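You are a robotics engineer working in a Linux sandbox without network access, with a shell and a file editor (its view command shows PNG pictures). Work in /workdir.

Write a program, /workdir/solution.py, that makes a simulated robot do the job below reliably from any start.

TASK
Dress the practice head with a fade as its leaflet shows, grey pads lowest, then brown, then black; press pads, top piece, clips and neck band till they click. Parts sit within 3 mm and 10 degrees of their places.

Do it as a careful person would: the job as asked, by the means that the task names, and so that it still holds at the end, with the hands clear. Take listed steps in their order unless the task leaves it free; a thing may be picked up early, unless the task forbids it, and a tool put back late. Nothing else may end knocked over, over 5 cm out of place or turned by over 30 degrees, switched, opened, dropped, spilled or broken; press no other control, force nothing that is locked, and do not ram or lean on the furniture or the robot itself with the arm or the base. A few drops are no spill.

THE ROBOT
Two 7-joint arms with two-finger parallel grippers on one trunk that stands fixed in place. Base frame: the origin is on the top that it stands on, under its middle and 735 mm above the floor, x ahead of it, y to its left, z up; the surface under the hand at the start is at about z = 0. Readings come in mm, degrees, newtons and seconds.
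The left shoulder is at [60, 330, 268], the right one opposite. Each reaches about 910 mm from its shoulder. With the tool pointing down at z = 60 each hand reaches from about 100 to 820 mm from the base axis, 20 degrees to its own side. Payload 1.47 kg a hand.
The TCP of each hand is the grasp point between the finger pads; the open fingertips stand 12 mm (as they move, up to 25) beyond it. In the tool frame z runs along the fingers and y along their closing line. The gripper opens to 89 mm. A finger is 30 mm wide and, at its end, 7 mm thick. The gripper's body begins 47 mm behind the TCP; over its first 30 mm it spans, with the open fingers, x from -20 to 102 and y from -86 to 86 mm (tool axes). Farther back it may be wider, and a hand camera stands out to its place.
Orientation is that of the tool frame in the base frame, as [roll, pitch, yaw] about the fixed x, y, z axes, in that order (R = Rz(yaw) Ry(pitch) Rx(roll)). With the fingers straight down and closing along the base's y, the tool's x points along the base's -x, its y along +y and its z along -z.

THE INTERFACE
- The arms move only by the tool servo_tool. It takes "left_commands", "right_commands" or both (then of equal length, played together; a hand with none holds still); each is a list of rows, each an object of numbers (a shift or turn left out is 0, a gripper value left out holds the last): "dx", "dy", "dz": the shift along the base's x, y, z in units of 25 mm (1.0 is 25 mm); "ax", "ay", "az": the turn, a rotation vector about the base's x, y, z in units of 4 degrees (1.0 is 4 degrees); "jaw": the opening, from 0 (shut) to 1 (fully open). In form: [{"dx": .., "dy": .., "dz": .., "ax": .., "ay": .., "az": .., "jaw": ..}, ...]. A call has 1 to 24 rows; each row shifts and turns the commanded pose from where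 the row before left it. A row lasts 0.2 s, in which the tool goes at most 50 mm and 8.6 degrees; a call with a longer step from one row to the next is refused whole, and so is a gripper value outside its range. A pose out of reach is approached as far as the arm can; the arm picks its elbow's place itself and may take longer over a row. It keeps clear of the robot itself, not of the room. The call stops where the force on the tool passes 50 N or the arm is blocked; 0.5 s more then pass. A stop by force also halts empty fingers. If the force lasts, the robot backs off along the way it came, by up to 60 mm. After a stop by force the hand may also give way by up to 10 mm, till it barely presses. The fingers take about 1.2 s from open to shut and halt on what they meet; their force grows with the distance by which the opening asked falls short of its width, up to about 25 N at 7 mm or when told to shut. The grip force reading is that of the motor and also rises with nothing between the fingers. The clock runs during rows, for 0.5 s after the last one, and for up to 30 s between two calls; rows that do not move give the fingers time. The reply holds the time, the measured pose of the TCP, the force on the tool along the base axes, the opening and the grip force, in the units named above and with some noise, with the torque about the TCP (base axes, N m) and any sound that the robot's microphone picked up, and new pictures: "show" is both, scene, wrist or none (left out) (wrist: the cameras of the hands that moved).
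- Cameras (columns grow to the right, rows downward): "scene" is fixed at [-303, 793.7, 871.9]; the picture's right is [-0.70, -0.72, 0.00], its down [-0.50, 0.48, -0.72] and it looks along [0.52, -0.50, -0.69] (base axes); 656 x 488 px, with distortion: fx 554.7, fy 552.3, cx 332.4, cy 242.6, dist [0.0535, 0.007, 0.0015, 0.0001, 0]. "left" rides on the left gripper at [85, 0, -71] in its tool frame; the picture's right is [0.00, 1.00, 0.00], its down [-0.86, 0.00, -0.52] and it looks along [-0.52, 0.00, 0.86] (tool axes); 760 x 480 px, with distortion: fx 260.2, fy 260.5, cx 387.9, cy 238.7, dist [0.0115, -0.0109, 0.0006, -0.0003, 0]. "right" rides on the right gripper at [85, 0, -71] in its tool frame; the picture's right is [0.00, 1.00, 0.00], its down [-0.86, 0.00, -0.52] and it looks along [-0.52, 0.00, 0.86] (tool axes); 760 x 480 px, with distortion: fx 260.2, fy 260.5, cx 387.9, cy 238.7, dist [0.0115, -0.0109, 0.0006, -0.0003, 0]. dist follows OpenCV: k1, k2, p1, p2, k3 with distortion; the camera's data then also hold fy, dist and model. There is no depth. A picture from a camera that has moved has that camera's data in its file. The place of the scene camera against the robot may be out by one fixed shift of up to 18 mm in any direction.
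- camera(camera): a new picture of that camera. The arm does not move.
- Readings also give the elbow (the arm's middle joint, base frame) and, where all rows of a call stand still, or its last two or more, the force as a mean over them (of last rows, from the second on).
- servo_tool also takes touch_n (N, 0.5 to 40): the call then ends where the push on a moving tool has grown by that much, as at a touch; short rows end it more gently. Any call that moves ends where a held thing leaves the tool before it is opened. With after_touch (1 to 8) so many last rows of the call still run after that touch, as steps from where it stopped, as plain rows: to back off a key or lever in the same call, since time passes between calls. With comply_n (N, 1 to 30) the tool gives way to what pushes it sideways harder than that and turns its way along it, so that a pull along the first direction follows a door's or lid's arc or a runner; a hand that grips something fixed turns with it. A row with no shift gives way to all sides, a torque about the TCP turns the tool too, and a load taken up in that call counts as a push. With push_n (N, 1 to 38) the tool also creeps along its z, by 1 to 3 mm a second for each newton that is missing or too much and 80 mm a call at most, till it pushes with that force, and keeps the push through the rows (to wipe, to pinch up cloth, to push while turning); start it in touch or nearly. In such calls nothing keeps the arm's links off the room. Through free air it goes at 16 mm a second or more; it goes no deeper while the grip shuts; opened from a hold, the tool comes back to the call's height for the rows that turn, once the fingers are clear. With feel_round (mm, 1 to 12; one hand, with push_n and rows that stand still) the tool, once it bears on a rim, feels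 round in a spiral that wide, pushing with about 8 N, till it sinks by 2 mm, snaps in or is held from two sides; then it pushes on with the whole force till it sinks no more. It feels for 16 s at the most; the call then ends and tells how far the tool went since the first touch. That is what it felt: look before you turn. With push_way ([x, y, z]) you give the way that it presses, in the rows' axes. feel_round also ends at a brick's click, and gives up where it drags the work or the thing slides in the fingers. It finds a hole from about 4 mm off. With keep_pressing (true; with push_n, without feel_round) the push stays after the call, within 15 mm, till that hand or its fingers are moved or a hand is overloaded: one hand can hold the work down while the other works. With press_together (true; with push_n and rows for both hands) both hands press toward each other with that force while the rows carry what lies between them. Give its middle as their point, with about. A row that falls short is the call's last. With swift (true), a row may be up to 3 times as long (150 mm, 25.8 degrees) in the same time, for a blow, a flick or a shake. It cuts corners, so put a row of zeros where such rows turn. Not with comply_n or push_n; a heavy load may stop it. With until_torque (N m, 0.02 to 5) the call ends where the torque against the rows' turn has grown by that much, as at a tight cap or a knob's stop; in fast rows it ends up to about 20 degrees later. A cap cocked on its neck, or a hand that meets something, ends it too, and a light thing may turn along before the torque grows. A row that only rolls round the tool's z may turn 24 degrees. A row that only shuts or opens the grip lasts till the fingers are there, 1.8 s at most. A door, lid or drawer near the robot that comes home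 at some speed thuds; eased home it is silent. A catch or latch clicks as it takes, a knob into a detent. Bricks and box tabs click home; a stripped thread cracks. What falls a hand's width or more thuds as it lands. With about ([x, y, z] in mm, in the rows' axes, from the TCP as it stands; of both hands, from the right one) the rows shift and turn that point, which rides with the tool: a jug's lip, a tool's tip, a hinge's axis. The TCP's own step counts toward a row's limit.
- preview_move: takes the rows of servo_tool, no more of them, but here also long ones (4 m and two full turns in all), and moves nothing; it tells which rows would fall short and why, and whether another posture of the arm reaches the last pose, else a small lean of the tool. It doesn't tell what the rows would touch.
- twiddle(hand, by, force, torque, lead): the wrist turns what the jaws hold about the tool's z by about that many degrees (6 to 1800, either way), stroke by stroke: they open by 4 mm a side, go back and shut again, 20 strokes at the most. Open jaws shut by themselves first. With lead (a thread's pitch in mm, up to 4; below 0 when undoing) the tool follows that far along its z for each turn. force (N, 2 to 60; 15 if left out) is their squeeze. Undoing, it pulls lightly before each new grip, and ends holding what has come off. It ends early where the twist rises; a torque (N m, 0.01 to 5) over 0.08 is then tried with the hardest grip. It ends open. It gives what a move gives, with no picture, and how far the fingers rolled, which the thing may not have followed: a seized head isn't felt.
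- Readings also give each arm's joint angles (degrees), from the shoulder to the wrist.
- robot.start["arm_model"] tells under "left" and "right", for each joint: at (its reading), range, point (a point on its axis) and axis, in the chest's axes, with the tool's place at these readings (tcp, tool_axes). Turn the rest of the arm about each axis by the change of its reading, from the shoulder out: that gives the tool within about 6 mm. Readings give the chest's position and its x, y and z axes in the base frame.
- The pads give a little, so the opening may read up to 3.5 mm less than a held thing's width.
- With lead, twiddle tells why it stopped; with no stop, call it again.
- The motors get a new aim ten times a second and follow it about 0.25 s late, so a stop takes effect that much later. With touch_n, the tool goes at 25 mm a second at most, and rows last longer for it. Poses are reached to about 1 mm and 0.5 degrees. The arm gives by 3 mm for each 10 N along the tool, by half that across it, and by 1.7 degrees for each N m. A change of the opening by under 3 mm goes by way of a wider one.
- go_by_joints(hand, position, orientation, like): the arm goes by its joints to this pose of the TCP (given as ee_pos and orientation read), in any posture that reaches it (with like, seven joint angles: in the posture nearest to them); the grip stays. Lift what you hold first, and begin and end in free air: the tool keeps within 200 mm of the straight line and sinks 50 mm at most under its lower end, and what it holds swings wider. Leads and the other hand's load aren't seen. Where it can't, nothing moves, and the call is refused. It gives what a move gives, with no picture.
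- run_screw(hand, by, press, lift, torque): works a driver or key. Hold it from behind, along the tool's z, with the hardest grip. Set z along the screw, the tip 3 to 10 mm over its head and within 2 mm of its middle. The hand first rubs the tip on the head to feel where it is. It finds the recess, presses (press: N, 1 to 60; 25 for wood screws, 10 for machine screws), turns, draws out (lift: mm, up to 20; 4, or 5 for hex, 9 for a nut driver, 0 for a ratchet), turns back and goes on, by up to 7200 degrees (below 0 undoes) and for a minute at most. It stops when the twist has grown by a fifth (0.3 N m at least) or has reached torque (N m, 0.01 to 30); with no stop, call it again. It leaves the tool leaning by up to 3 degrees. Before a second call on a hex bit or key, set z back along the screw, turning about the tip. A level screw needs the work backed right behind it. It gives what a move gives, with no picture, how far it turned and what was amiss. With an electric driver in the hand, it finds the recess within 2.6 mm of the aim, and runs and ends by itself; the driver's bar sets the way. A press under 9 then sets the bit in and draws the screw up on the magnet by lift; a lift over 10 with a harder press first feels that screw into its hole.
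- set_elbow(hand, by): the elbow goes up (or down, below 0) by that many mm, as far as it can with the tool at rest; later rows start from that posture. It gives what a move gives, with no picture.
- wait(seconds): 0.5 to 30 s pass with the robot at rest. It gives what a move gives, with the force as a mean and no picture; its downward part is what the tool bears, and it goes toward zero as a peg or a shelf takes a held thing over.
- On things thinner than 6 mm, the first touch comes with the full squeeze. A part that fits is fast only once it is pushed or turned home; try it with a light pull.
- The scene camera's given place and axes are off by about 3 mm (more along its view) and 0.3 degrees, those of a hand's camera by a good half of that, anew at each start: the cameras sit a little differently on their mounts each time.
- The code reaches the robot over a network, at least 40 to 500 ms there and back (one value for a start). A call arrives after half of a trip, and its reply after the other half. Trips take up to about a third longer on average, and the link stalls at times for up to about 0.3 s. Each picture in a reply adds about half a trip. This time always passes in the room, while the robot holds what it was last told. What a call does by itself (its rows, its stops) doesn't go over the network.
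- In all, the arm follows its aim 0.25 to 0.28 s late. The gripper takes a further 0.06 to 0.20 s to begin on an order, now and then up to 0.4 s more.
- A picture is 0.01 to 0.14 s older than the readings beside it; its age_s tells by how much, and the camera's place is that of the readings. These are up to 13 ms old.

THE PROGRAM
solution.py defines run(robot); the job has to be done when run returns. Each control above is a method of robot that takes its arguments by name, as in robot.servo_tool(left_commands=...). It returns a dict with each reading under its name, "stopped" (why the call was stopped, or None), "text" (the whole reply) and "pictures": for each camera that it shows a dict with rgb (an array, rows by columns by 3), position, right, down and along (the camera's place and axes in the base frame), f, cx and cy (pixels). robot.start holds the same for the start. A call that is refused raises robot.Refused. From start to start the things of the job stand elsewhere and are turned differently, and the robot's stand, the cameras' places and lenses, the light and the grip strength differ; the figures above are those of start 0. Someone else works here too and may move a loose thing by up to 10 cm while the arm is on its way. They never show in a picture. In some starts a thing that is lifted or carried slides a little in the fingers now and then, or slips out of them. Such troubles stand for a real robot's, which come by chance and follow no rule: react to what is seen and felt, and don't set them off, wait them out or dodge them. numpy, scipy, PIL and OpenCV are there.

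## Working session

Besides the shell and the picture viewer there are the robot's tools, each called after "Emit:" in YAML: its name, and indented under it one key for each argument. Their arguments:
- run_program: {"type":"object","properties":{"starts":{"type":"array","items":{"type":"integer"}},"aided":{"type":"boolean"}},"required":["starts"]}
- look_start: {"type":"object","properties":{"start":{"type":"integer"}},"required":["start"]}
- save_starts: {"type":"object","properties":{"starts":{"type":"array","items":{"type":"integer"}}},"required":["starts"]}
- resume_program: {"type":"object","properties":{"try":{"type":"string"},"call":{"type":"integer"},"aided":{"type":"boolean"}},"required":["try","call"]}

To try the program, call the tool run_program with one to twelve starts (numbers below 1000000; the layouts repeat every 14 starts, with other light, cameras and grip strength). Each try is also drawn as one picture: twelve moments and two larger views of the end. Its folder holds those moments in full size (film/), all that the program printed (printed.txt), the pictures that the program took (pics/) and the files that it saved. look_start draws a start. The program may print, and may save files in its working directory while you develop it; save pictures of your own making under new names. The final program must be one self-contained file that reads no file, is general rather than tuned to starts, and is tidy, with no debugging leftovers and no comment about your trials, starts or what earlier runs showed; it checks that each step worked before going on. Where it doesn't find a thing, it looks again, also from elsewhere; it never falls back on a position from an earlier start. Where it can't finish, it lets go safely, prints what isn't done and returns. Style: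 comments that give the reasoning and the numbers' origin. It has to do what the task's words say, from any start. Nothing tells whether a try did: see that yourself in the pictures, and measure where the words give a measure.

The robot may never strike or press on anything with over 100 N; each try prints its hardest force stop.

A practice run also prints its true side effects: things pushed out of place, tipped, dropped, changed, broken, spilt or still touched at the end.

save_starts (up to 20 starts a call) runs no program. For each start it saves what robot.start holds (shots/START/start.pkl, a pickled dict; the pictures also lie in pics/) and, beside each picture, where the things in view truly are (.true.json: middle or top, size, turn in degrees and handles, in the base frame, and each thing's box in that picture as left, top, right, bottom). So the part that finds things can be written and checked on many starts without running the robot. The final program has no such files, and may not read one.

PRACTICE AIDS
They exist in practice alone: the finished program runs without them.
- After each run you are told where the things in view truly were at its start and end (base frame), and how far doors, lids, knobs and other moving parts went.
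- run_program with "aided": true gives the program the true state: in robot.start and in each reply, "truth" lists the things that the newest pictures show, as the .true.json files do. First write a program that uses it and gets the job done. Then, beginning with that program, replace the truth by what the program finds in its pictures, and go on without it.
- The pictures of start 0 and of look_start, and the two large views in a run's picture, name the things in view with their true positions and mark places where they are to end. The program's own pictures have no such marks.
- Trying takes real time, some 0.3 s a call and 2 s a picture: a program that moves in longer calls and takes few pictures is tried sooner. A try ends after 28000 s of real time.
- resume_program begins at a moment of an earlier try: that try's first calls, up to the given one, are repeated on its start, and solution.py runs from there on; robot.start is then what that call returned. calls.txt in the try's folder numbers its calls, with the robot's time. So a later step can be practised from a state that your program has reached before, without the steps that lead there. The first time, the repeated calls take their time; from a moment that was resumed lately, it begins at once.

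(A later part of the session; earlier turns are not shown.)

Emit:
run_program:
  starts: [66,67,68,69,70,71,72,73,74,75,76,78]

```text
start 66: the program ran to its end; ended at 880 s after 470 calls; force stops 0; side effects: none; picture: runs/033_start66/film.png
truly, at the start (base frame, mm): stubble pad middle [170.0, -133.0, 7.0], turned -69.0 degrees; stubble pad middle [423.0, 349.0, 7.0], turned 141.0 degrees; stubble pad middle [377.0, -198.0, 7.0], turned -123.0 degrees; short hair pad middle [197.0, 48.0, 10.0], turned 172.0 degrees; short hair pad middle [529.0, 20.0, 10.0], turned -34.0 degrees; short hair pad middle [147.0, -253.0, 10.0], turned -1.0 degrees; long hair pad middle [271.0, 297.0, 11.0], turned -78.0 degrees; long hair pad middle [293.0, 144.0, 11.0], turned -111.0 degrees; long hair pad middle [292.0, -195.0, 11.0], turned -109.0 degrees; top hair piece middle [485.0, 197.0, 24.0], turned -96.0 degrees; orange claw clip middle [411.0, -344.0, 15.0], turned -165.0 degrees; pink claw clip middle [349.0, -373.0, 15.0], turned 43.0 degrees; neck band middle [233.0, -484.0, 28.0], turned -134.0 degrees
truly, at the end (base frame, mm): stubble pad middle [305.0, -55.0, 194.0], turned -90.0 degrees; stubble pad middle [312.0, -5.0, 178.0], turned -107.0 degrees; stubble pad middle [312.0, -105.0, 178.0], turned -74.0 degrees; short hair pad middle [348.0, 2.0, 203.0], turned 75.0 degrees; short hair pad middle [340.0, -55.0, 221.0], turned -90.0 degrees; short hair pad middle [348.0, -112.0, 203.0], turned 106.0 degrees; long hair pad middle [386.0, -55.0, 230.0], turned -89.0 degrees; long hair pad middle [392.0, -3.0, 213.0], turned -106.0 degrees; long hair pad middle [392.0, -107.0, 213.0], turned -75.0 degrees; top hair piece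 middle [450.0, -55.0, 192.0], turned -90.0 degrees; orange claw clip middle [458.0, -35.0, 227.0], turned -90.0 degrees; pink claw clip middle [458.0, -75.0, 227.0], turned -90.0 degrees; neck band middle [266.0, -55.0, 117.0], turned 90.0 degrees
Setback: the grey pad is no longer where it was.
The head is dressed.

start 67: the program ran to its end; ended at 944 s after 524 calls; force stops 0; side effects: none; picture: runs/033_start67/film.png
truly, at the start (base frame, mm): stubble pad middle [250.0, 336.0, 7.0], turned 146.0 degrees; stubble pad middle [99.0, -2.0, 7.0], turned -118.0 degrees; stubble pad middle [201.0, -471.0, 7.0], turned -69.0 degrees; short hair pad middle [361.0, 309.0, 10.0], turned -78.0 degrees; short hair pad middle [100.0, 87.0, 10.0], turned -81.0 degrees; short hair pad middle [302.0, -486.0, 10.0], turned -89.0 degrees; long hair pad middle [213.0, 207.0, 11.0], turned -95.0 degrees; long hair pad middle [218.0, 10.0, 11.0], turned -104.0 degrees; long hair pad middle [222.0, -372.0, 11.0], turned -87.0 degrees; top hair piece middle [501.0, 116.0, 24.0], turned -61.0 degrees; orange claw clip middle [404.0, -432.0, 15.0], turned 103.0 degrees; neck band middle [371.0, -368.0, 28.0], turned -175.0 degrees
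truly, at the end (base frame, mm): stubble pad middle [262.0, -55.0, 178.0], turned -106.0 degrees; stubble pad middle [255.0, -105.0, 194.0], turned -90.0 degrees; stubble pad middle [262.0, -155.0, 178.0], turned -74.0 degrees; short hair pad middle [298.0, -48.0, 203.0], turned -106.0 degrees; short hair pad middle [290.0, -105.0, 221.0], turned 90.0 degrees; short hair pad middle [298.0, -162.0, 203.0], turned -75.0 degrees; long hair pad middle [342.0, -53.0, 213.0], turned -105.0 degrees; long hair pad middle [342.0, -156.0, 213.0], turned -73.0 degrees; long hair pad middle [336.0, -105.0, 230.0], turned -90.0 degrees; top hair piece middle [400.0, -105.0, 192.0], turned -90.0 degrees; orange claw clip middle [408.0, -85.0, 227.0], turned -91.0 degrees; pink claw clip middle [408.0, -125.0, 227.0], turned 90.0 degrees; neck band middle [216.0, -105.0, 117.0], turned -90.0 degrees
Setback: the grey pad slipped out of the fingers.
Setback: the brown pad has slid too deep into the fingers.
Setback: the black pad has slid too deep into the fingers.
The head is dressed.

start 68: the program ran to its end; ended at 1024 s after 514 calls; force stops 0; side effects: none; picture: runs/033_start68/film.png
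truly, at the start (base frame, mm): stubble pad middle [79.0, 235.0, 7.0], turned 53.0 degrees; stubble pad middle [435.0, 352.0, 7.0], turned 32.0 degrees; stubble pad middle [209.0, 111.0, 7.0], turned -19.0 degrees; short hair pad middle [352.0, 179.0, 10.0], turned -116.0 degrees; short hair pad middle [606.0, 9.0, 10.0], turned 166.0 degrees; short hair pad middle [116.0, -100.0, 10.0], turned -63.0 degrees; long hair pad middle [278.0, 297.0, 11.0], turned -99.0 degrees; long hair pad middle [309.0, 72.0, 11.0], turned -121.0 degrees; long hair pad middle [219.0, -310.0, 11.0], turned -49.0 degrees; top hair piece middle [504.0, 208.0, 24.0], turned -83.0 degrees; orange claw clip middle [393.0, -349.0, 15.0], turned -171.0 degrees; pink claw clip middle [150.0, -199.0, 15.0], turned -111.0 degrees; neck band middle [342.0, -303.0, 28.0], turned 87.0 degrees; practice head leaflet middle [608.0, -302.0, 133.0], turned -91.0 degrees
truly, at the end (base frame, mm): stubble pad middle [312.0, -105.0, 178.0], turned -74.0 degrees; stubble pad middle [305.0, -55.0, 194.0], turned -90.0 degrees; stubble pad middle [312.0, -5.0, 178.0], turned -106.0 degrees; short hair pad middle [348.0, 2.0, 203.0], turned -107.0 degrees; short hair pad middle [348.0, -112.0, 203.0], turned -72.0 degrees; short hair pad middle [340.0, -55.0, 221.0], turned -90.0 degrees; long hair pad middle [392.0, -3.0, 213.0], turned -105.0 degrees; long hair pad middle [392.0, -106.0, 213.0], turned -73.0 degrees; long hair pad middle [386.0, -55.0, 230.0], turned -89.0 degrees; top hair piece middle [450.0, -55.0, 192.0], turned -90.0 degrees; orange claw clip middle [458.0, -35.0, 227.0], turned 90.0 degrees; pink claw clip middle [458.0, -75.0, 227.0], turned 90.0 degrees; neck band middle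 [266.0, -55.0, 117.0], turned -91.0 degrees
Setback: the grey pad is no longer where it was.
Setback: the grey pad is no longer where it was.
Setback: the grey pad slipped out of the fingers.
The head is dressed.

start 69: the program ran to its end; ended at 934 s after 536 calls; force stops 0; side effects: none; picture: runs/033_start69/film.png
truly, at the start (base frame, mm): stubble pad middle [161.0, 236.0, 7.0], turned 70.0 degrees; stubble pad middle [301.0, 441.0, 7.0], turned -6.0 degrees; stubble pad middle [158.0, -60.0, 7.0], turned -129.0 degrees; short hair pad middle [52.0, 204.0, 10.0], turned 144.0 degrees; short hair pad middle [274.0, 182.0, 10.0], turned 65.0 degrees; short hair pad middle [373.0, -309.0, 10.0], turned 146.0 degrees; long hair pad middle [236.0, 325.0, 11.0], turned -83.0 degrees; long hair pad middle [366.0, 188.0, 11.0], turned -101.0 degrees; long hair pad middle [253.0, -198.0, 11.0], turned -96.0 degrees; top hair piece middle [484.0, 217.0, 24.0], turned -80.0 degrees; orange claw clip middle [111.0, -198.0, 15.0], turned 39.0 degrees; pink claw clip middle [194.0, -282.0, 15.0], turned -18.0 degrees; neck band middle [334.0, -104.0, 28.0], turned -71.0 degrees
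truly, at the end (base frame, mm): stubble pad middle [312.0, -5.0, 178.0], turned -74.0 degrees; stubble pad middle [312.0, 95.0, 178.0], turned -106.0 degrees; stubble pad middle [305.0, 45.0, 194.0], turned -90.0 degrees; short hair pad middle [348.0, -12.0, 203.0], turned -74.0 degrees; short hair pad middle [348.0, 102.0, 203.0], turned -106.0 degrees; short hair pad middle [340.0, 45.0, 221.0], turned -90.0 degrees; long hair pad middle [386.0, 45.0, 230.0], turned -89.0 degrees; long hair pad middle [392.0, -6.0, 213.0], turned -73.0 degrees; long hair pad middle [392.0, 97.0, 213.0], turned -106.0 degrees; top hair piece middle [450.0, 45.0, 192.0], turned -90.0 degrees; orange claw clip middle [458.0, 65.0, 227.0], turned 90.0 degrees; pink claw clip middle [458.0, 25.0, 227.0], turned 90.0 degrees; neck band middle [266.0, 45.0, 117.0], turned 90.0 degrees
Setback: the black pad slipped out of the fingers.
Setback: the right arm found no way.
Setback: the pink clip didn't show clearly where it was expected.
The head is dressed.

start 70: the program ran to its end; ended at 840 s after 428 calls; force stops 0; side effects: none; picture: runs/033_start70/film.png
truly, at the start (base frame, mm): stubble pad middle [247.0, 390.0, 7.0], turned 170.0 degrees; stubble pad middle [187.0, 598.0, 7.0], turned -143.0 degrees; stubble pad middle [451.0, -234.0, 7.0], turned -28.0 degrees; short hair pad middle [271.0, 251.0, 10.0], turned 158.0 degrees; short hair pad middle [364.0, 538.0, 10.0], turned 25.0 degrees; short hair pad middle [373.0, -22.0, 10.0], turned -154.0 degrees; long hair pad middle [134.0, 475.0, 11.0], turned -55.0 degrees; long hair pad middle [335.0, 421.0, 11.0], turned -106.0 degrees; long hair pad middle [122.0, -56.0, 11.0], turned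 -84.0 degrees; top hair piece middle [493.0, 365.0, 24.0], turned -105.0 degrees; orange claw clip middle [351.0, -125.0, 15.0], turned 6.0 degrees; pink claw clip middle [214.0, 34.0, 15.0], turned -72.0 degrees; neck band middle [256.0, -229.0, 28.0], turned 18.0 degrees
truly, at the end (base frame, mm): stubble pad middle [312.0, 195.0, 178.0], turned -107.0 degrees; stubble pad middle [312.0, 95.0, 178.0], turned -74.0 degrees; stubble pad middle [305.0, 145.0, 194.0], turned -90.0 degrees; short hair pad middle [348.0, 88.0, 203.0], turned -74.0 degrees; short hair pad middle [347.0, 202.0, 203.0], turned 73.0 degrees; short hair pad middle [340.0, 145.0, 221.0], turned -90.0 degrees; long hair pad middle [392.0, 94.0, 213.0], turned -73.0 degrees; long hair pad middle [392.0, 197.0, 213.0], turned -105.0 degrees; long hair pad middle [386.0, 145.0, 230.0], turned -89.0 degrees; top hair piece middle [450.0, 145.0, 192.0], turned -90.0 degrees; orange claw clip middle [458.0, 165.0, 227.0], turned 90.0 degrees; pink claw clip middle [458.0, 125.0, 227.0], turned -90.0 degrees; neck band middle [266.0, 145.0, 117.0], turned -90.0 degrees
Setback: the black pad didn't show clearly where it was expected.
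Setback: the black pad didn't show clearly where it was expected.
The head is dressed.

start 71: the program ran to its end; ended at 820 s after 459 calls; force stops 0; side effects: none; picture: runs/033_start71/film.png
truly, at the start (base frame, mm): stubble pad middle [77.0, 528.0, 7.0], turned -11.0 degrees; stubble pad middle [28.0, 636.0, 7.0], turned -161.0 degrees; stubble pad middle [402.0, 238.0, 7.0], turned -172.0 degrees; short hair pad middle [413.0, 845.0, 10.0], turned 95.0 degrees; short hair pad middle [254.0, 595.0, 10.0], turned 118.0 degrees; short hair pad middle [319.0, 323.0, 10.0], turned 17.0 degrees; long hair pad middle [257.0, 833.0, 11.0], turned -66.0 degrees; long hair pad middle [342.0, 700.0, 11.0], turned -124.0 degrees; long hair pad middle [292.0, 137.0, 11.0], turned -99.0 degrees; top hair piece middle [472.0, 556.0, 24.0], turned -81.0 degrees; orange claw clip middle [428.0, 314.0, 15.0], turned 116.0 degrees; pink claw clip middle [408.0, 163.0, 15.0], turned 35.0 degrees; neck band middle [132.0, 158.0, 28.0], turned 147.0 degrees
truly, at the end (base frame, mm): stubble pad middle [305.0, 445.0, 194.0], turned -90.0 degrees; stubble pad middle [312.0, 495.0, 178.0], turned -105.0 degrees; stubble pad middle [312.0, 395.0, 178.0], turned -73.0 degrees; short hair pad middle [348.0, 502.0, 203.0], turned -105.0 degrees; short hair pad middle [340.0, 445.0, 221.0], turned 90.0 degrees; short hair pad middle [348.0, 388.0, 203.0], turned 105.0 degrees; long hair pad middle [392.0, 393.0, 213.0], turned -73.0 degrees; long hair pad middle [392.0, 497.0, 213.0], turned -107.0 degrees; long hair pad middle [386.0, 445.0, 230.0], turned -89.0 degrees; top hair piece middle [450.0, 445.0, 192.0], turned -90.0 degrees; orange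 claw clip middle [458.0, 465.0, 227.0], turned -90.0 degrees; pink claw clip middle [458.0, 425.0, 227.0], turned -90.0 degrees; neck band middle [266.0, 445.0, 117.0], turned -90.0 degrees
Setback: the black pad slipped out of the fingers.
The head is dressed.

start 72: the program ran to its end; ended at 830 s after 441 calls; force stops 0; side effects: none; picture: runs/033_start72/film.png
truly, at the start (base frame, mm): stubble pad middle [85.0, 159.0, 7.0], turned 25.0 degrees; stubble pad middle [388.0, 425.0, 7.0], turned -43.0 degrees; stubble pad middle [411.0, -175.0, 7.0], turned -101.0 degrees; short hair pad middle [112.0, 470.0, 10.0], turned 63.0 degrees; short hair pad middle [229.0, 154.0, 10.0], turned -83.0 degrees; short hair pad middle [140.0, 24.0, 10.0], turned -76.0 degrees; long hair pad middle [268.0, 335.0, 11.0], turned -82.0 degrees; long hair pad middle [319.0, 167.0, 11.0], turned -101.0 degrees; long hair pad middle [167.0, -196.0, 11.0], turned -89.0 degrees; top hair piece middle [458.0, 232.0, 24.0], turned -86.0 degrees; orange claw clip middle [502.0, 107.0, 15.0], turned 158.0 degrees; pink claw clip middle [372.0, -72.0, 15.0], turned -48.0 degrees; neck band middle [440.0, -286.0, 28.0], turned -50.0 degrees
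truly, at the end (base frame, mm): stubble pad middle [312.0, 95.0, 178.0], turned -106.0 degrees; short hair pad middle [340.0, 45.0, 221.0], turned 90.0 degrees; short hair pad middle [348.0, 102.0, 203.0], turned -105.0 degrees; short hair pad middle [348.0, -12.0, 203.0], turned 107.0 degrees; long hair pad middle [386.0, 45.0, 230.0], turned -89.0 degrees; long hair pad middle [392.0, -6.0, 213.0], turned -73.0 degrees; long hair pad middle [392.0, 97.0, 213.0], turned -107.0 degrees; top hair piece middle [450.0, 45.0, 192.0], turned -90.0 degrees; orange claw clip middle [458.0, 65.0, 227.0], turned -90.0 degrees; pink claw clip middle [458.0, 25.0, 227.0], turned -90.0 degrees; neck band middle [266.0, 45.0, 117.0], turned 89.0 degrees
Setback: the grey pad is no longer where it was.
Setback: the grey pad didn't show clearly where it was expected.
The head is dressed.

start 73: the program ran to its end; ended at 985 s after 452 calls; force stops 0; side effects: none; picture: runs/033_start73/film.png
truly, at the start (base frame, mm): stubble pad middle [144.0, 168.0, 7.0], turned 84.0 degrees; stubble pad middle [483.0, 368.0, 7.0], turned 179.0 degrees; stubble pad middle [414.0, -115.0, 7.0], turned 0.0 degrees; short hair pad middle [273.0, 245.0, 10.0], turned -75.0 degrees; short hair pad middle [378.0, 178.0, 10.0], turned -111.0 degrees; short hair pad middle [194.0, -104.0, 10.0], turned 91.0 degrees; long hair pad middle [329.0, 377.0, 11.0], turned -65.0 degrees; long hair pad middle [396.0, 276.0, 11.0], turned -76.0 degrees; long hair pad middle [279.0, -289.0, 11.0], turned -78.0 degrees; top hair piece middle [529.0, 225.0, 24.0], turned -72.0 degrees; orange claw clip middle [374.0, -309.0, 15.0], turned 84.0 degrees; pink claw clip middle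 [305.0, -371.0, 15.0], turned 102.0 degrees; neck band middle [554.0, 83.0, 28.0], turned -32.0 degrees
truly, at the end (base frame, mm): stubble pad middle [305.0, -5.0, 194.0], turned -90.0 degrees; stubble pad middle [312.0, 45.0, 178.0], turned -106.0 degrees; stubble pad middle [312.0, -55.0, 178.0], turned -74.0 degrees; short hair pad middle [348.0, 52.0, 203.0], turned -105.0 degrees; short hair pad middle [348.0, -62.0, 203.0], turned 107.0 degrees; short hair pad middle [340.0, -5.0, 221.0], turned 90.0 degrees; long hair pad middle [392.0, -56.0, 213.0], turned -74.0 degrees; long hair pad middle [392.0, 47.0, 213.0], turned -108.0 degrees; long hair pad middle [386.0, -5.0, 230.0], turned -90.0 degrees; top hair piece middle [450.0, -5.0, 192.0], turned -90.0 degrees; orange claw clip middle [458.0, 15.0, 227.0], turned 90.0 degrees; pink claw clip middle [458.0, -25.0, 227.0], turned -90.0 degrees; neck band middle [266.0, -5.0, 117.0], turned 90.0 degrees
Setback: the black pad is no longer where it was.
Setback: the black pad didn't show clearly where it was expected.
Setback: the black pad didn't show clearly where it was expected.
The head is dressed.

start 74: the program ran to its end; ended at 1030 s after 540 calls; force stops 0; side effects: none; picture: runs/033_start74/film.png
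truly, at the start (base frame, mm): stubble pad middle [357.0, 202.0, 7.0], turned 10.0 degrees; stubble pad middle [544.0, -67.0, 7.0], turned -140.0 degrees; stubble pad middle [35.0, -179.0, 7.0], turned 49.0 degrees; short hair pad middle [26.0, 104.0, 10.0], turned -142.0 degrees; short hair pad middle [251.0, 85.0, 10.0], turned 61.0 degrees; short hair pad middle [214.0, -273.0, 10.0], turned -62.0 degrees; long hair pad middle [194.0, 276.0, 11.0], turned -100.0 degrees; long hair pad middle [357.0, 38.0, 11.0], turned -129.0 degrees; long hair pad middle [170.0, -378.0, 11.0], turned -97.0 degrees; top hair piece middle [487.0, 136.0, 24.0], turned -92.0 degrees; orange claw clip middle [468.0, -59.0, 15.0], turned 170.0 degrees; pink claw clip middle [251.0, -414.0, 15.0], turned -61.0 degrees; neck band middle [338.0, -256.0, 28.0], turned -51.0 degrees
truly, at the end (base frame, mm): stubble pad middle [262.0, -55.0, 178.0], turned -106.0 degrees; stubble pad middle [255.0, -105.0, 194.0], turned -90.0 degrees; stubble pad middle [262.0, -155.0, 178.0], turned -74.0 degrees; short hair pad middle [290.0, -105.0, 221.0], turned -88.0 degrees; short hair pad middle [298.0, -48.0, 203.0], turned 75.0 degrees; short hair pad middle [298.0, -162.0, 203.0], turned 106.0 degrees; long hair pad middle [342.0, -53.0, 213.0], turned -105.0 degrees; long hair pad middle [336.0, -105.0, 230.0], turned -90.0 degrees; long hair pad middle [342.0, -156.0, 213.0], turned -74.0 degrees; top hair piece middle [400.0, -105.0, 192.0], turned -90.0 degrees; orange claw clip middle [408.0, -85.0, 227.0], turned -90.0 degrees; pink claw clip middle [408.0, -125.0, 227.0], turned 90.0 degrees; neck band middle [216.0, -105.0, 117.0], turned 90.0 degrees
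Setback: the fingers didn't get hold of the grey pad.
Setback: the grey pad didn't show clearly where it was expected.
Setback: the right arm found no way.
The head is dressed.

start 75: the program ran to its end; ended at 972 s after 474 calls; force stops 0; side effects: none; picture: runs/033_start75/film.png
truly, at the start (base frame, mm): stubble pad middle [160.0, -283.0, 7.0], turned -157.0 degrees; stubble pad middle [467.0, 173.0, 7.0], turned -76.0 degrees; stubble pad middle [119.0, -113.0, 7.0], turned 107.0 degrees; short hair pad middle [88.0, 94.0, 10.0], turned 145.0 degrees; short hair pad middle [282.0, 67.0, 10.0], turned 158.0 degrees; short hair pad middle [330.0, -543.0, 10.0], turned -55.0 degrees; long hair pad middle [241.0, 231.0, 11.0], turned -74.0 degrees; long hair pad middle [370.0, 110.0, 11.0], turned -79.0 degrees; long hair pad middle [354.0, -426.0, 11.0], turned -65.0 degrees; top hair piece middle [578.0, -29.0, 24.0], turned -92.0 degrees; orange claw clip middle [256.0, -473.0, 15.0], turned 132.0 degrees; pink claw clip middle [337.0, -265.0, 15.0], turned 129.0 degrees; neck band middle [149.0, -519.0, 28.0], turned 127.0 degrees; hanging loop middle [255.0, -786.0, 5.0], turned -90.0 degrees; clipper motor middle [340.0, -777.0, 9.0], turned -98.0 degrees
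truly, at the end (base frame, mm): stubble pad middle [312.0, -205.0, 178.0], turned -74.0 degrees; stubble pad middle [312.0, -105.0, 178.0], turned -106.0 degrees; stubble pad middle [305.0, -155.0, 194.0], turned -90.0 degrees; short hair pad middle [348.0, -212.0, 203.0], turned -74.0 degrees; short hair pad middle [348.0, -98.0, 203.0], turned 72.0 degrees; short hair pad middle [340.0, -155.0, 221.0], turned 90.0 degrees; long hair pad middle [392.0, -207.0, 213.0], turned -74.0 degrees; long hair pad middle [392.0, -103.0, 213.0], turned -105.0 degrees; long hair pad middle [386.0, -155.0, 230.0], turned -90.0 degrees; top hair piece middle [450.0, -155.0, 192.0], turned -90.0 degrees; orange claw clip middle [458.0, -135.0, 227.0], turned -90.0 degrees; pink claw clip middle [458.0, -175.0, 227.0], turned 90.0 degrees; neck band middle [266.0, -155.0, 117.0], turned 90.0 degrees
Setback: the grey pad is no longer where it was.
Setback: the grey pad didn't show clearly where it was expected.
Setback: the grey pad didn't show clearly where it was expected.
The head is dressed.

start 76: the program ran to its end; ended at 899 s after 478 calls; force stops 0; side effects: none; picture: runs/033_start76/film.png
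truly, at the start (base frame, mm): stubble pad middle [163.0, 438.0, 7.0], turned -118.0 degrees; stubble pad middle [294.0, 410.0, 7.0], turned 72.0 degrees; stubble pad middle [392.0, -309.0, 7.0], turned -164.0 degrees; short hair pad middle [71.0, 171.0, 10.0], turned 47.0 degrees; short hair pad middle [548.0, 26.0, 10.0], turned -65.0 degrees; short hair pad middle [430.0, -191.0, 10.0], turned 23.0 degrees; long hair pad middle [271.0, 292.0, 11.0], turned -64.0 degrees; long hair pad middle [380.0, 239.0, 11.0], turned -68.0 degrees; long hair pad middle [258.0, -169.0, 11.0], turned -109.0 degrees; top hair piece middle [510.0, 278.0, 24.0], turned -99.0 degrees; orange claw clip middle [225.0, -380.0, 15.0], turned 46.0 degrees; pink claw clip middle [183.0, -255.0, 15.0], turned -70.0 degrees; neck band middle [250.0, -69.0, 28.0], turned 165.0 degrees
truly, at the end (base frame, mm): stubble pad middle [312.0, -5.0, 178.0], turned -74.0 degrees; stubble pad middle [312.0, 95.0, 178.0], turned -106.0 degrees; stubble pad middle [305.0, 45.0, 194.0], turned -90.0 degrees; short hair pad middle [340.0, 45.0, 221.0], turned -90.0 degrees; short hair pad middle [348.0, -12.0, 203.0], turned 106.0 degrees; short hair pad middle [348.0, 102.0, 203.0], turned -107.0 degrees; long hair pad middle [392.0, -7.0, 213.0], turned -75.0 degrees; long hair pad middle [392.0, 97.0, 213.0], turned -105.0 degrees; long hair pad middle [386.0, 45.0, 230.0], turned -90.0 degrees; top hair piece middle [450.0, 45.0, 192.0], turned -90.0 degrees; orange claw clip middle [458.0, 65.0, 227.0], turned -90.0 degrees; pink claw clip middle [458.0, 25.0, 227.0], turned 90.0 degrees; neck band middle [266.0, 45.0, 117.0], turned -90.0 degrees
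Setback: the black pad didn't show clearly where it was expected.
Setback: the neck band slipped out of the fingers.
Setback: the neck band touched something above the table.
The head is dressed.

start 78: the program ran to its end; ended at 1102 s after 546 calls; force stops 0; side effects: none; picture: runs/033_start78/film.png
truly, at the start (base frame, mm): stubble pad middle [154.0, 46.0, 7.0], turned 153.0 degrees; stubble pad middle [401.0, 378.0, 7.0], turned -163.0 degrees; stubble pad middle [325.0, -454.0, 7.0], turned -23.0 degrees; short hair pad middle [117.0, 213.0, 10.0], turned -151.0 degrees; short hair pad middle [358.0, 65.0, 10.0], turned -110.0 degrees; short hair pad middle [285.0, -310.0, 10.0], turned 155.0 degrees; long hair pad middle [278.0, 217.0, 11.0], turned -80.0 degrees; long hair pad middle [360.0, 201.0, 11.0], turned -90.0 degrees; long hair pad middle [197.0, -196.0, 11.0], turned -58.0 degrees; top hair piece middle [488.0, 196.0, 24.0], turned -56.0 degrees; orange claw clip middle [435.0, -400.0, 15.0], turned -147.0 degrees; pink claw clip middle [75.0, -224.0, 15.0], turned 134.0 degrees; neck band middle [319.0, -194.0, 28.0], turned 168.0 degrees
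truly, at the end (base frame, mm): stubble pad middle [312.0, -5.0, 178.0], turned -106.0 degrees; stubble pad middle [305.0, -55.0, 194.0], turned -90.0 degrees; stubble pad middle [312.0, -105.0, 178.0], turned -74.0 degrees; short hair pad middle [340.0, -55.0, 221.0], turned -90.0 degrees; short hair pad middle [348.0, -112.0, 203.0], turned -74.0 degrees; short hair pad middle [348.0, 2.0, 203.0], turned -106.0 degrees; long hair pad middle [392.0, -3.0, 213.0], turned -106.0 degrees; long hair pad middle [392.0, -107.0, 213.0], turned -72.0 degrees; long hair pad middle [386.0, -55.0, 230.0], turned -90.0 degrees; neck band middle [266.0, -55.0, 117.0], turned 90.0 degrees
Setback: the grey pad slipped out of the fingers.
Setback: the neck band slipped out of the fingers.
The head is dressed.
```

View /workdir/runs/033_start78/film.png

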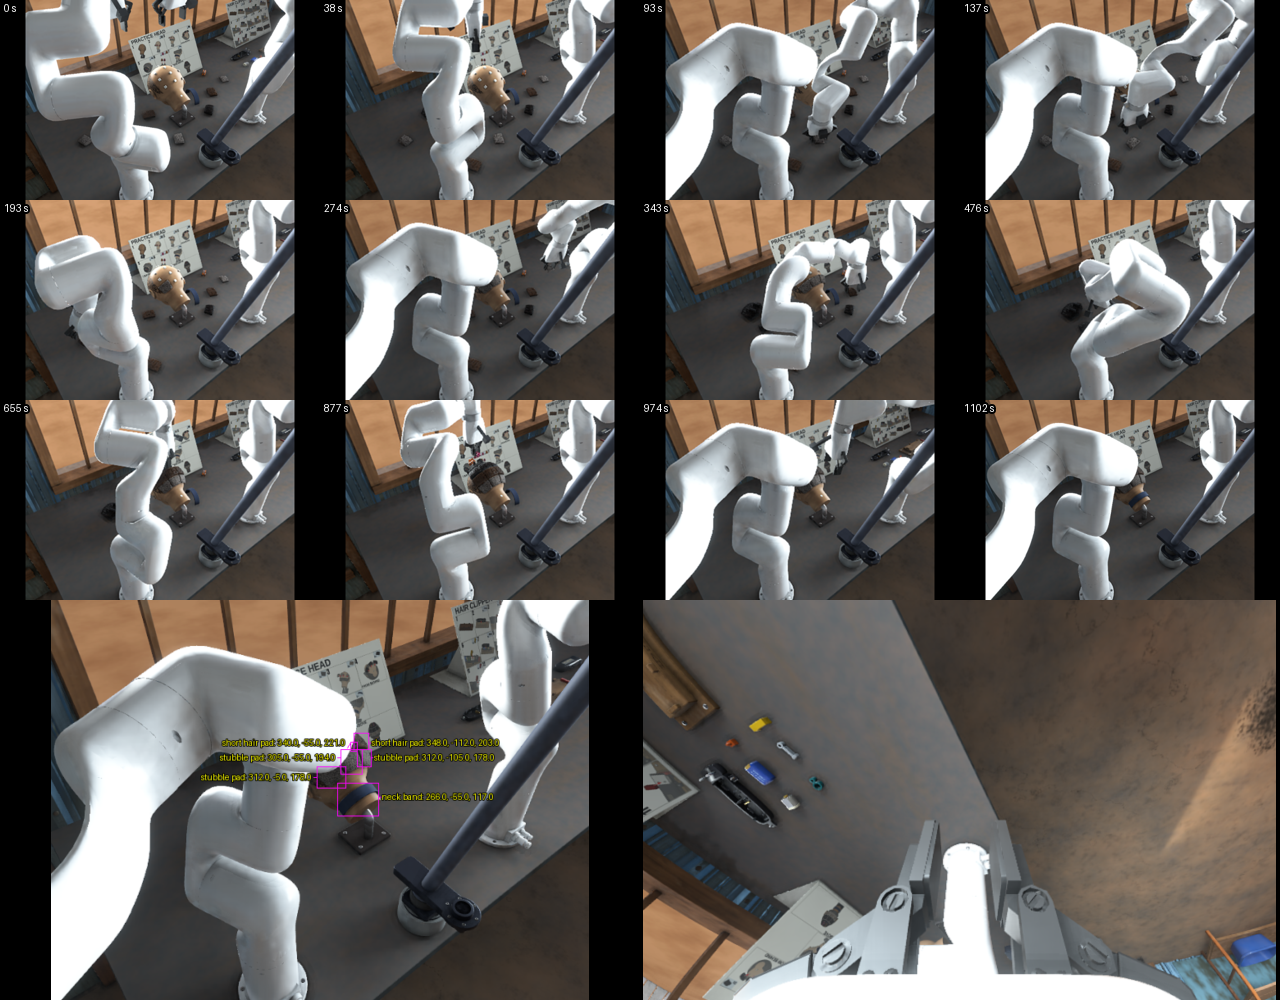

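View /workdir/runs/033_start72/film.png

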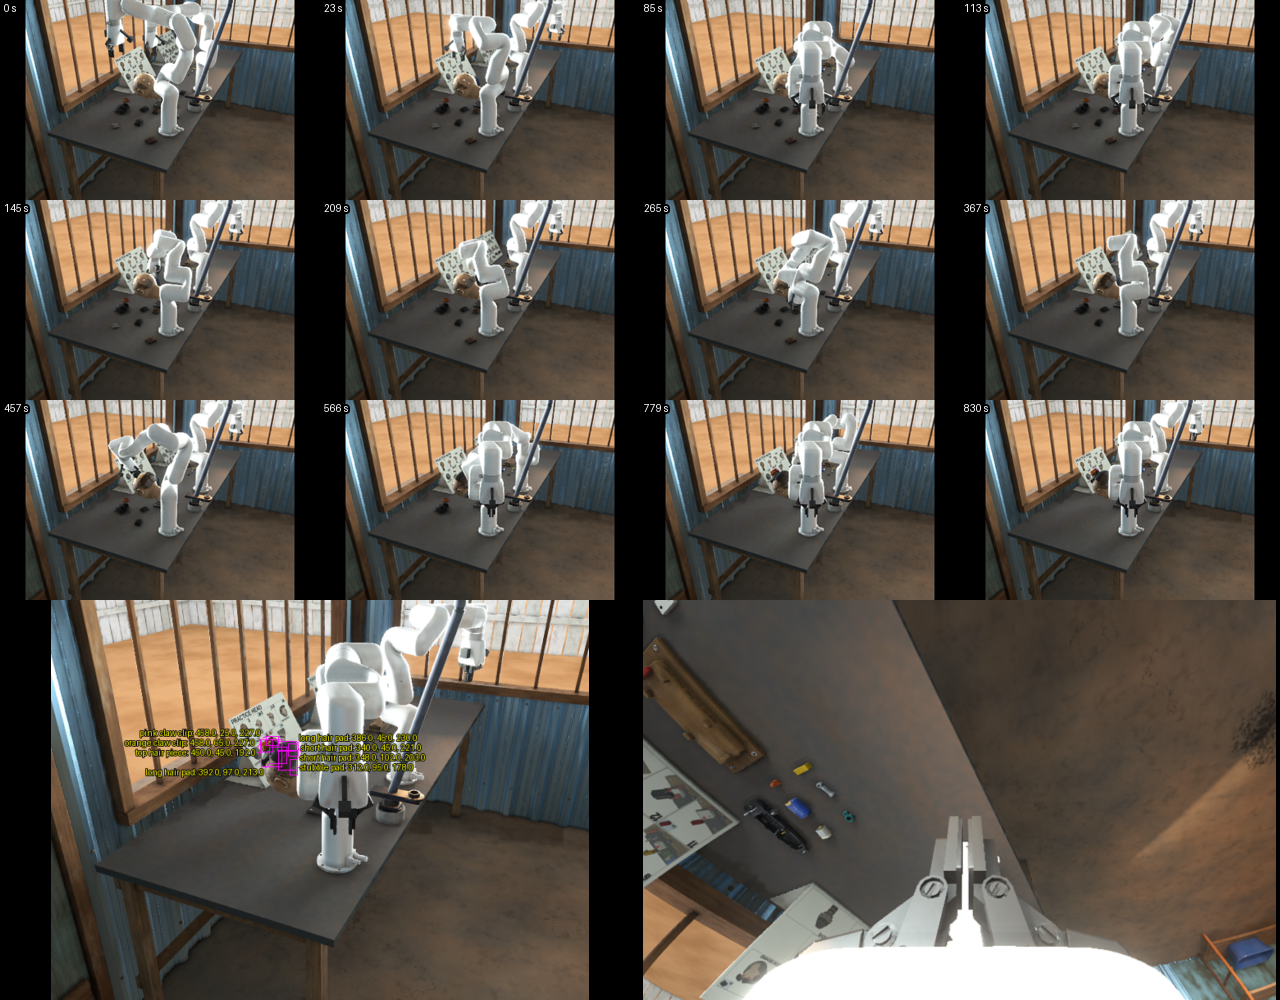

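```bash
cd /workdir && ls runs/033_start78 runs/033_start78/film; ls runs/033_start78/pics | tail -8; tail -5 runs/033_start78/calls.txt; ls runs/033_start72/pics | tail -8; tail -5 runs/033_start72/calls.txt; grep -n "def park" -A32 prog/70_hand.py
```

```text
runs/033_start78:
calls.txt
film
film.png
pics
printed.txt
solution.py

runs/033_start78/film:
00_0s.png
01_38s.png
02_93s.png
03_137s.png
04_193s.png
05_274s.png
06_343s.png
07_476s.png
08_655s.png
09_877s.png
10_974s.png
11_1102s.png
574_left.json
574_left.png
577_left.json
577_left.png
584_left.json
584_left.png
587_left.json
587_left.png
542 1093.2 s servo_tool
543 1094.8 s servo_tool
544 1097.0 s go_by_joints
545 1099.5 s go_by_joints
546 1102.0 s go_by_joints
464_right.json
464_right.png
467_right.json
467_right.png
473_right.json
473_right.png
476_right.json
476_right.png
435 823.3 s go_by_joints
436 824.6 s go_by_joints
437 826.2 s go_by_joints
438 827.9 s go_by_joints
439 830.4 s go_by_joints
447:    def park(self):
448-        if apart(self.pose, self.arm.frames(self.rest)[0, 7])[0] > 20:
449-            self.travel(self.rest, alone=False)
450-
451-    def look(self):
452-        reply = self.robot.camera(camera=self.name)
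453-        self.room.listen(reply)
454-        return self.view_of(reply)
455-
456-    def view_of(self, reply):
457-        """This hand's picture in a reply, with balls round what it may show of the arms."""
458-        own, other = (hand.arm.balls(hand.joints, hand_balls(hand.gap))
459-                      for hand in (self, self.other))
460-        arms = np.r_[np.c_[own[0][0], own[1]][:np.sum(BALL_LINK < 6)], np.c_[other[0][0], other[1]]]
461-        view = View(reply["pictures"][self.name], self.skew, self.gap, arms)  #DEV
462-        return self.robot.keep(self, view, reply)  #DEV
463-        return View(reply["pictures"][self.name], self.skew, self.gap, arms)
```

```bash
cd /workdir && ls runs/033_start78/pics/*.png | tail -16 | tr '\n' ' '; ls runs/033_start72/pics/*.png | tail -12 | tr '\n' ' '; python3 - <<'E'
import glob
from PIL import Image
a=sorted(glob.glob('runs/033_start78/pics/*.png')); b=sorted(glob.glob('runs/033_start72/pics/*.png'))
fs=a[-2:]+b[-2:]
W=Image.new('RGB',(1520,960))
for i,f in enumerate(fs): W.paste(Image.open(f),((i%2)*760,(i//2)*480))
W.save('v/a.jpg',quality=88)
E
```

```text
runs/033_start78/pics/518_right.png runs/033_start78/pics/522_right.png runs/033_start78/pics/525_right.png runs/033_start78/pics/531_right.png runs/033_start78/pics/534_right.png runs/033_start78/pics/537_right.png runs/033_start78/pics/541_right.png runs/033_start78/pics/544_right.png runs/033_start78/pics/551_right.png runs/033_start78/pics/557_left.png runs/033_start78/pics/562_left.png runs/033_start78/pics/569_left.png runs/033_start78/pics/574_left.png runs/033_start78/pics/577_left.png runs/033_start78/pics/584_left.png runs/033_start78/pics/587_left.png runs/033_start72/pics/420_left.png runs/033_start72/pics/423_left.png runs/033_start72/pics/432_left.png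 runs/033_start72/pics/437_left.png runs/033_start72/pics/440_left.png runs/033_start72/pics/445_left.png runs/033_start72/pics/448_left.png runs/033_start72/pics/460_right.png runs/033_start72/pics/464_right.png runs/033_start72/pics/467_right.png runs/033_start72/pics/473_right.png runs/033_start72/pics/476_right.png 
```

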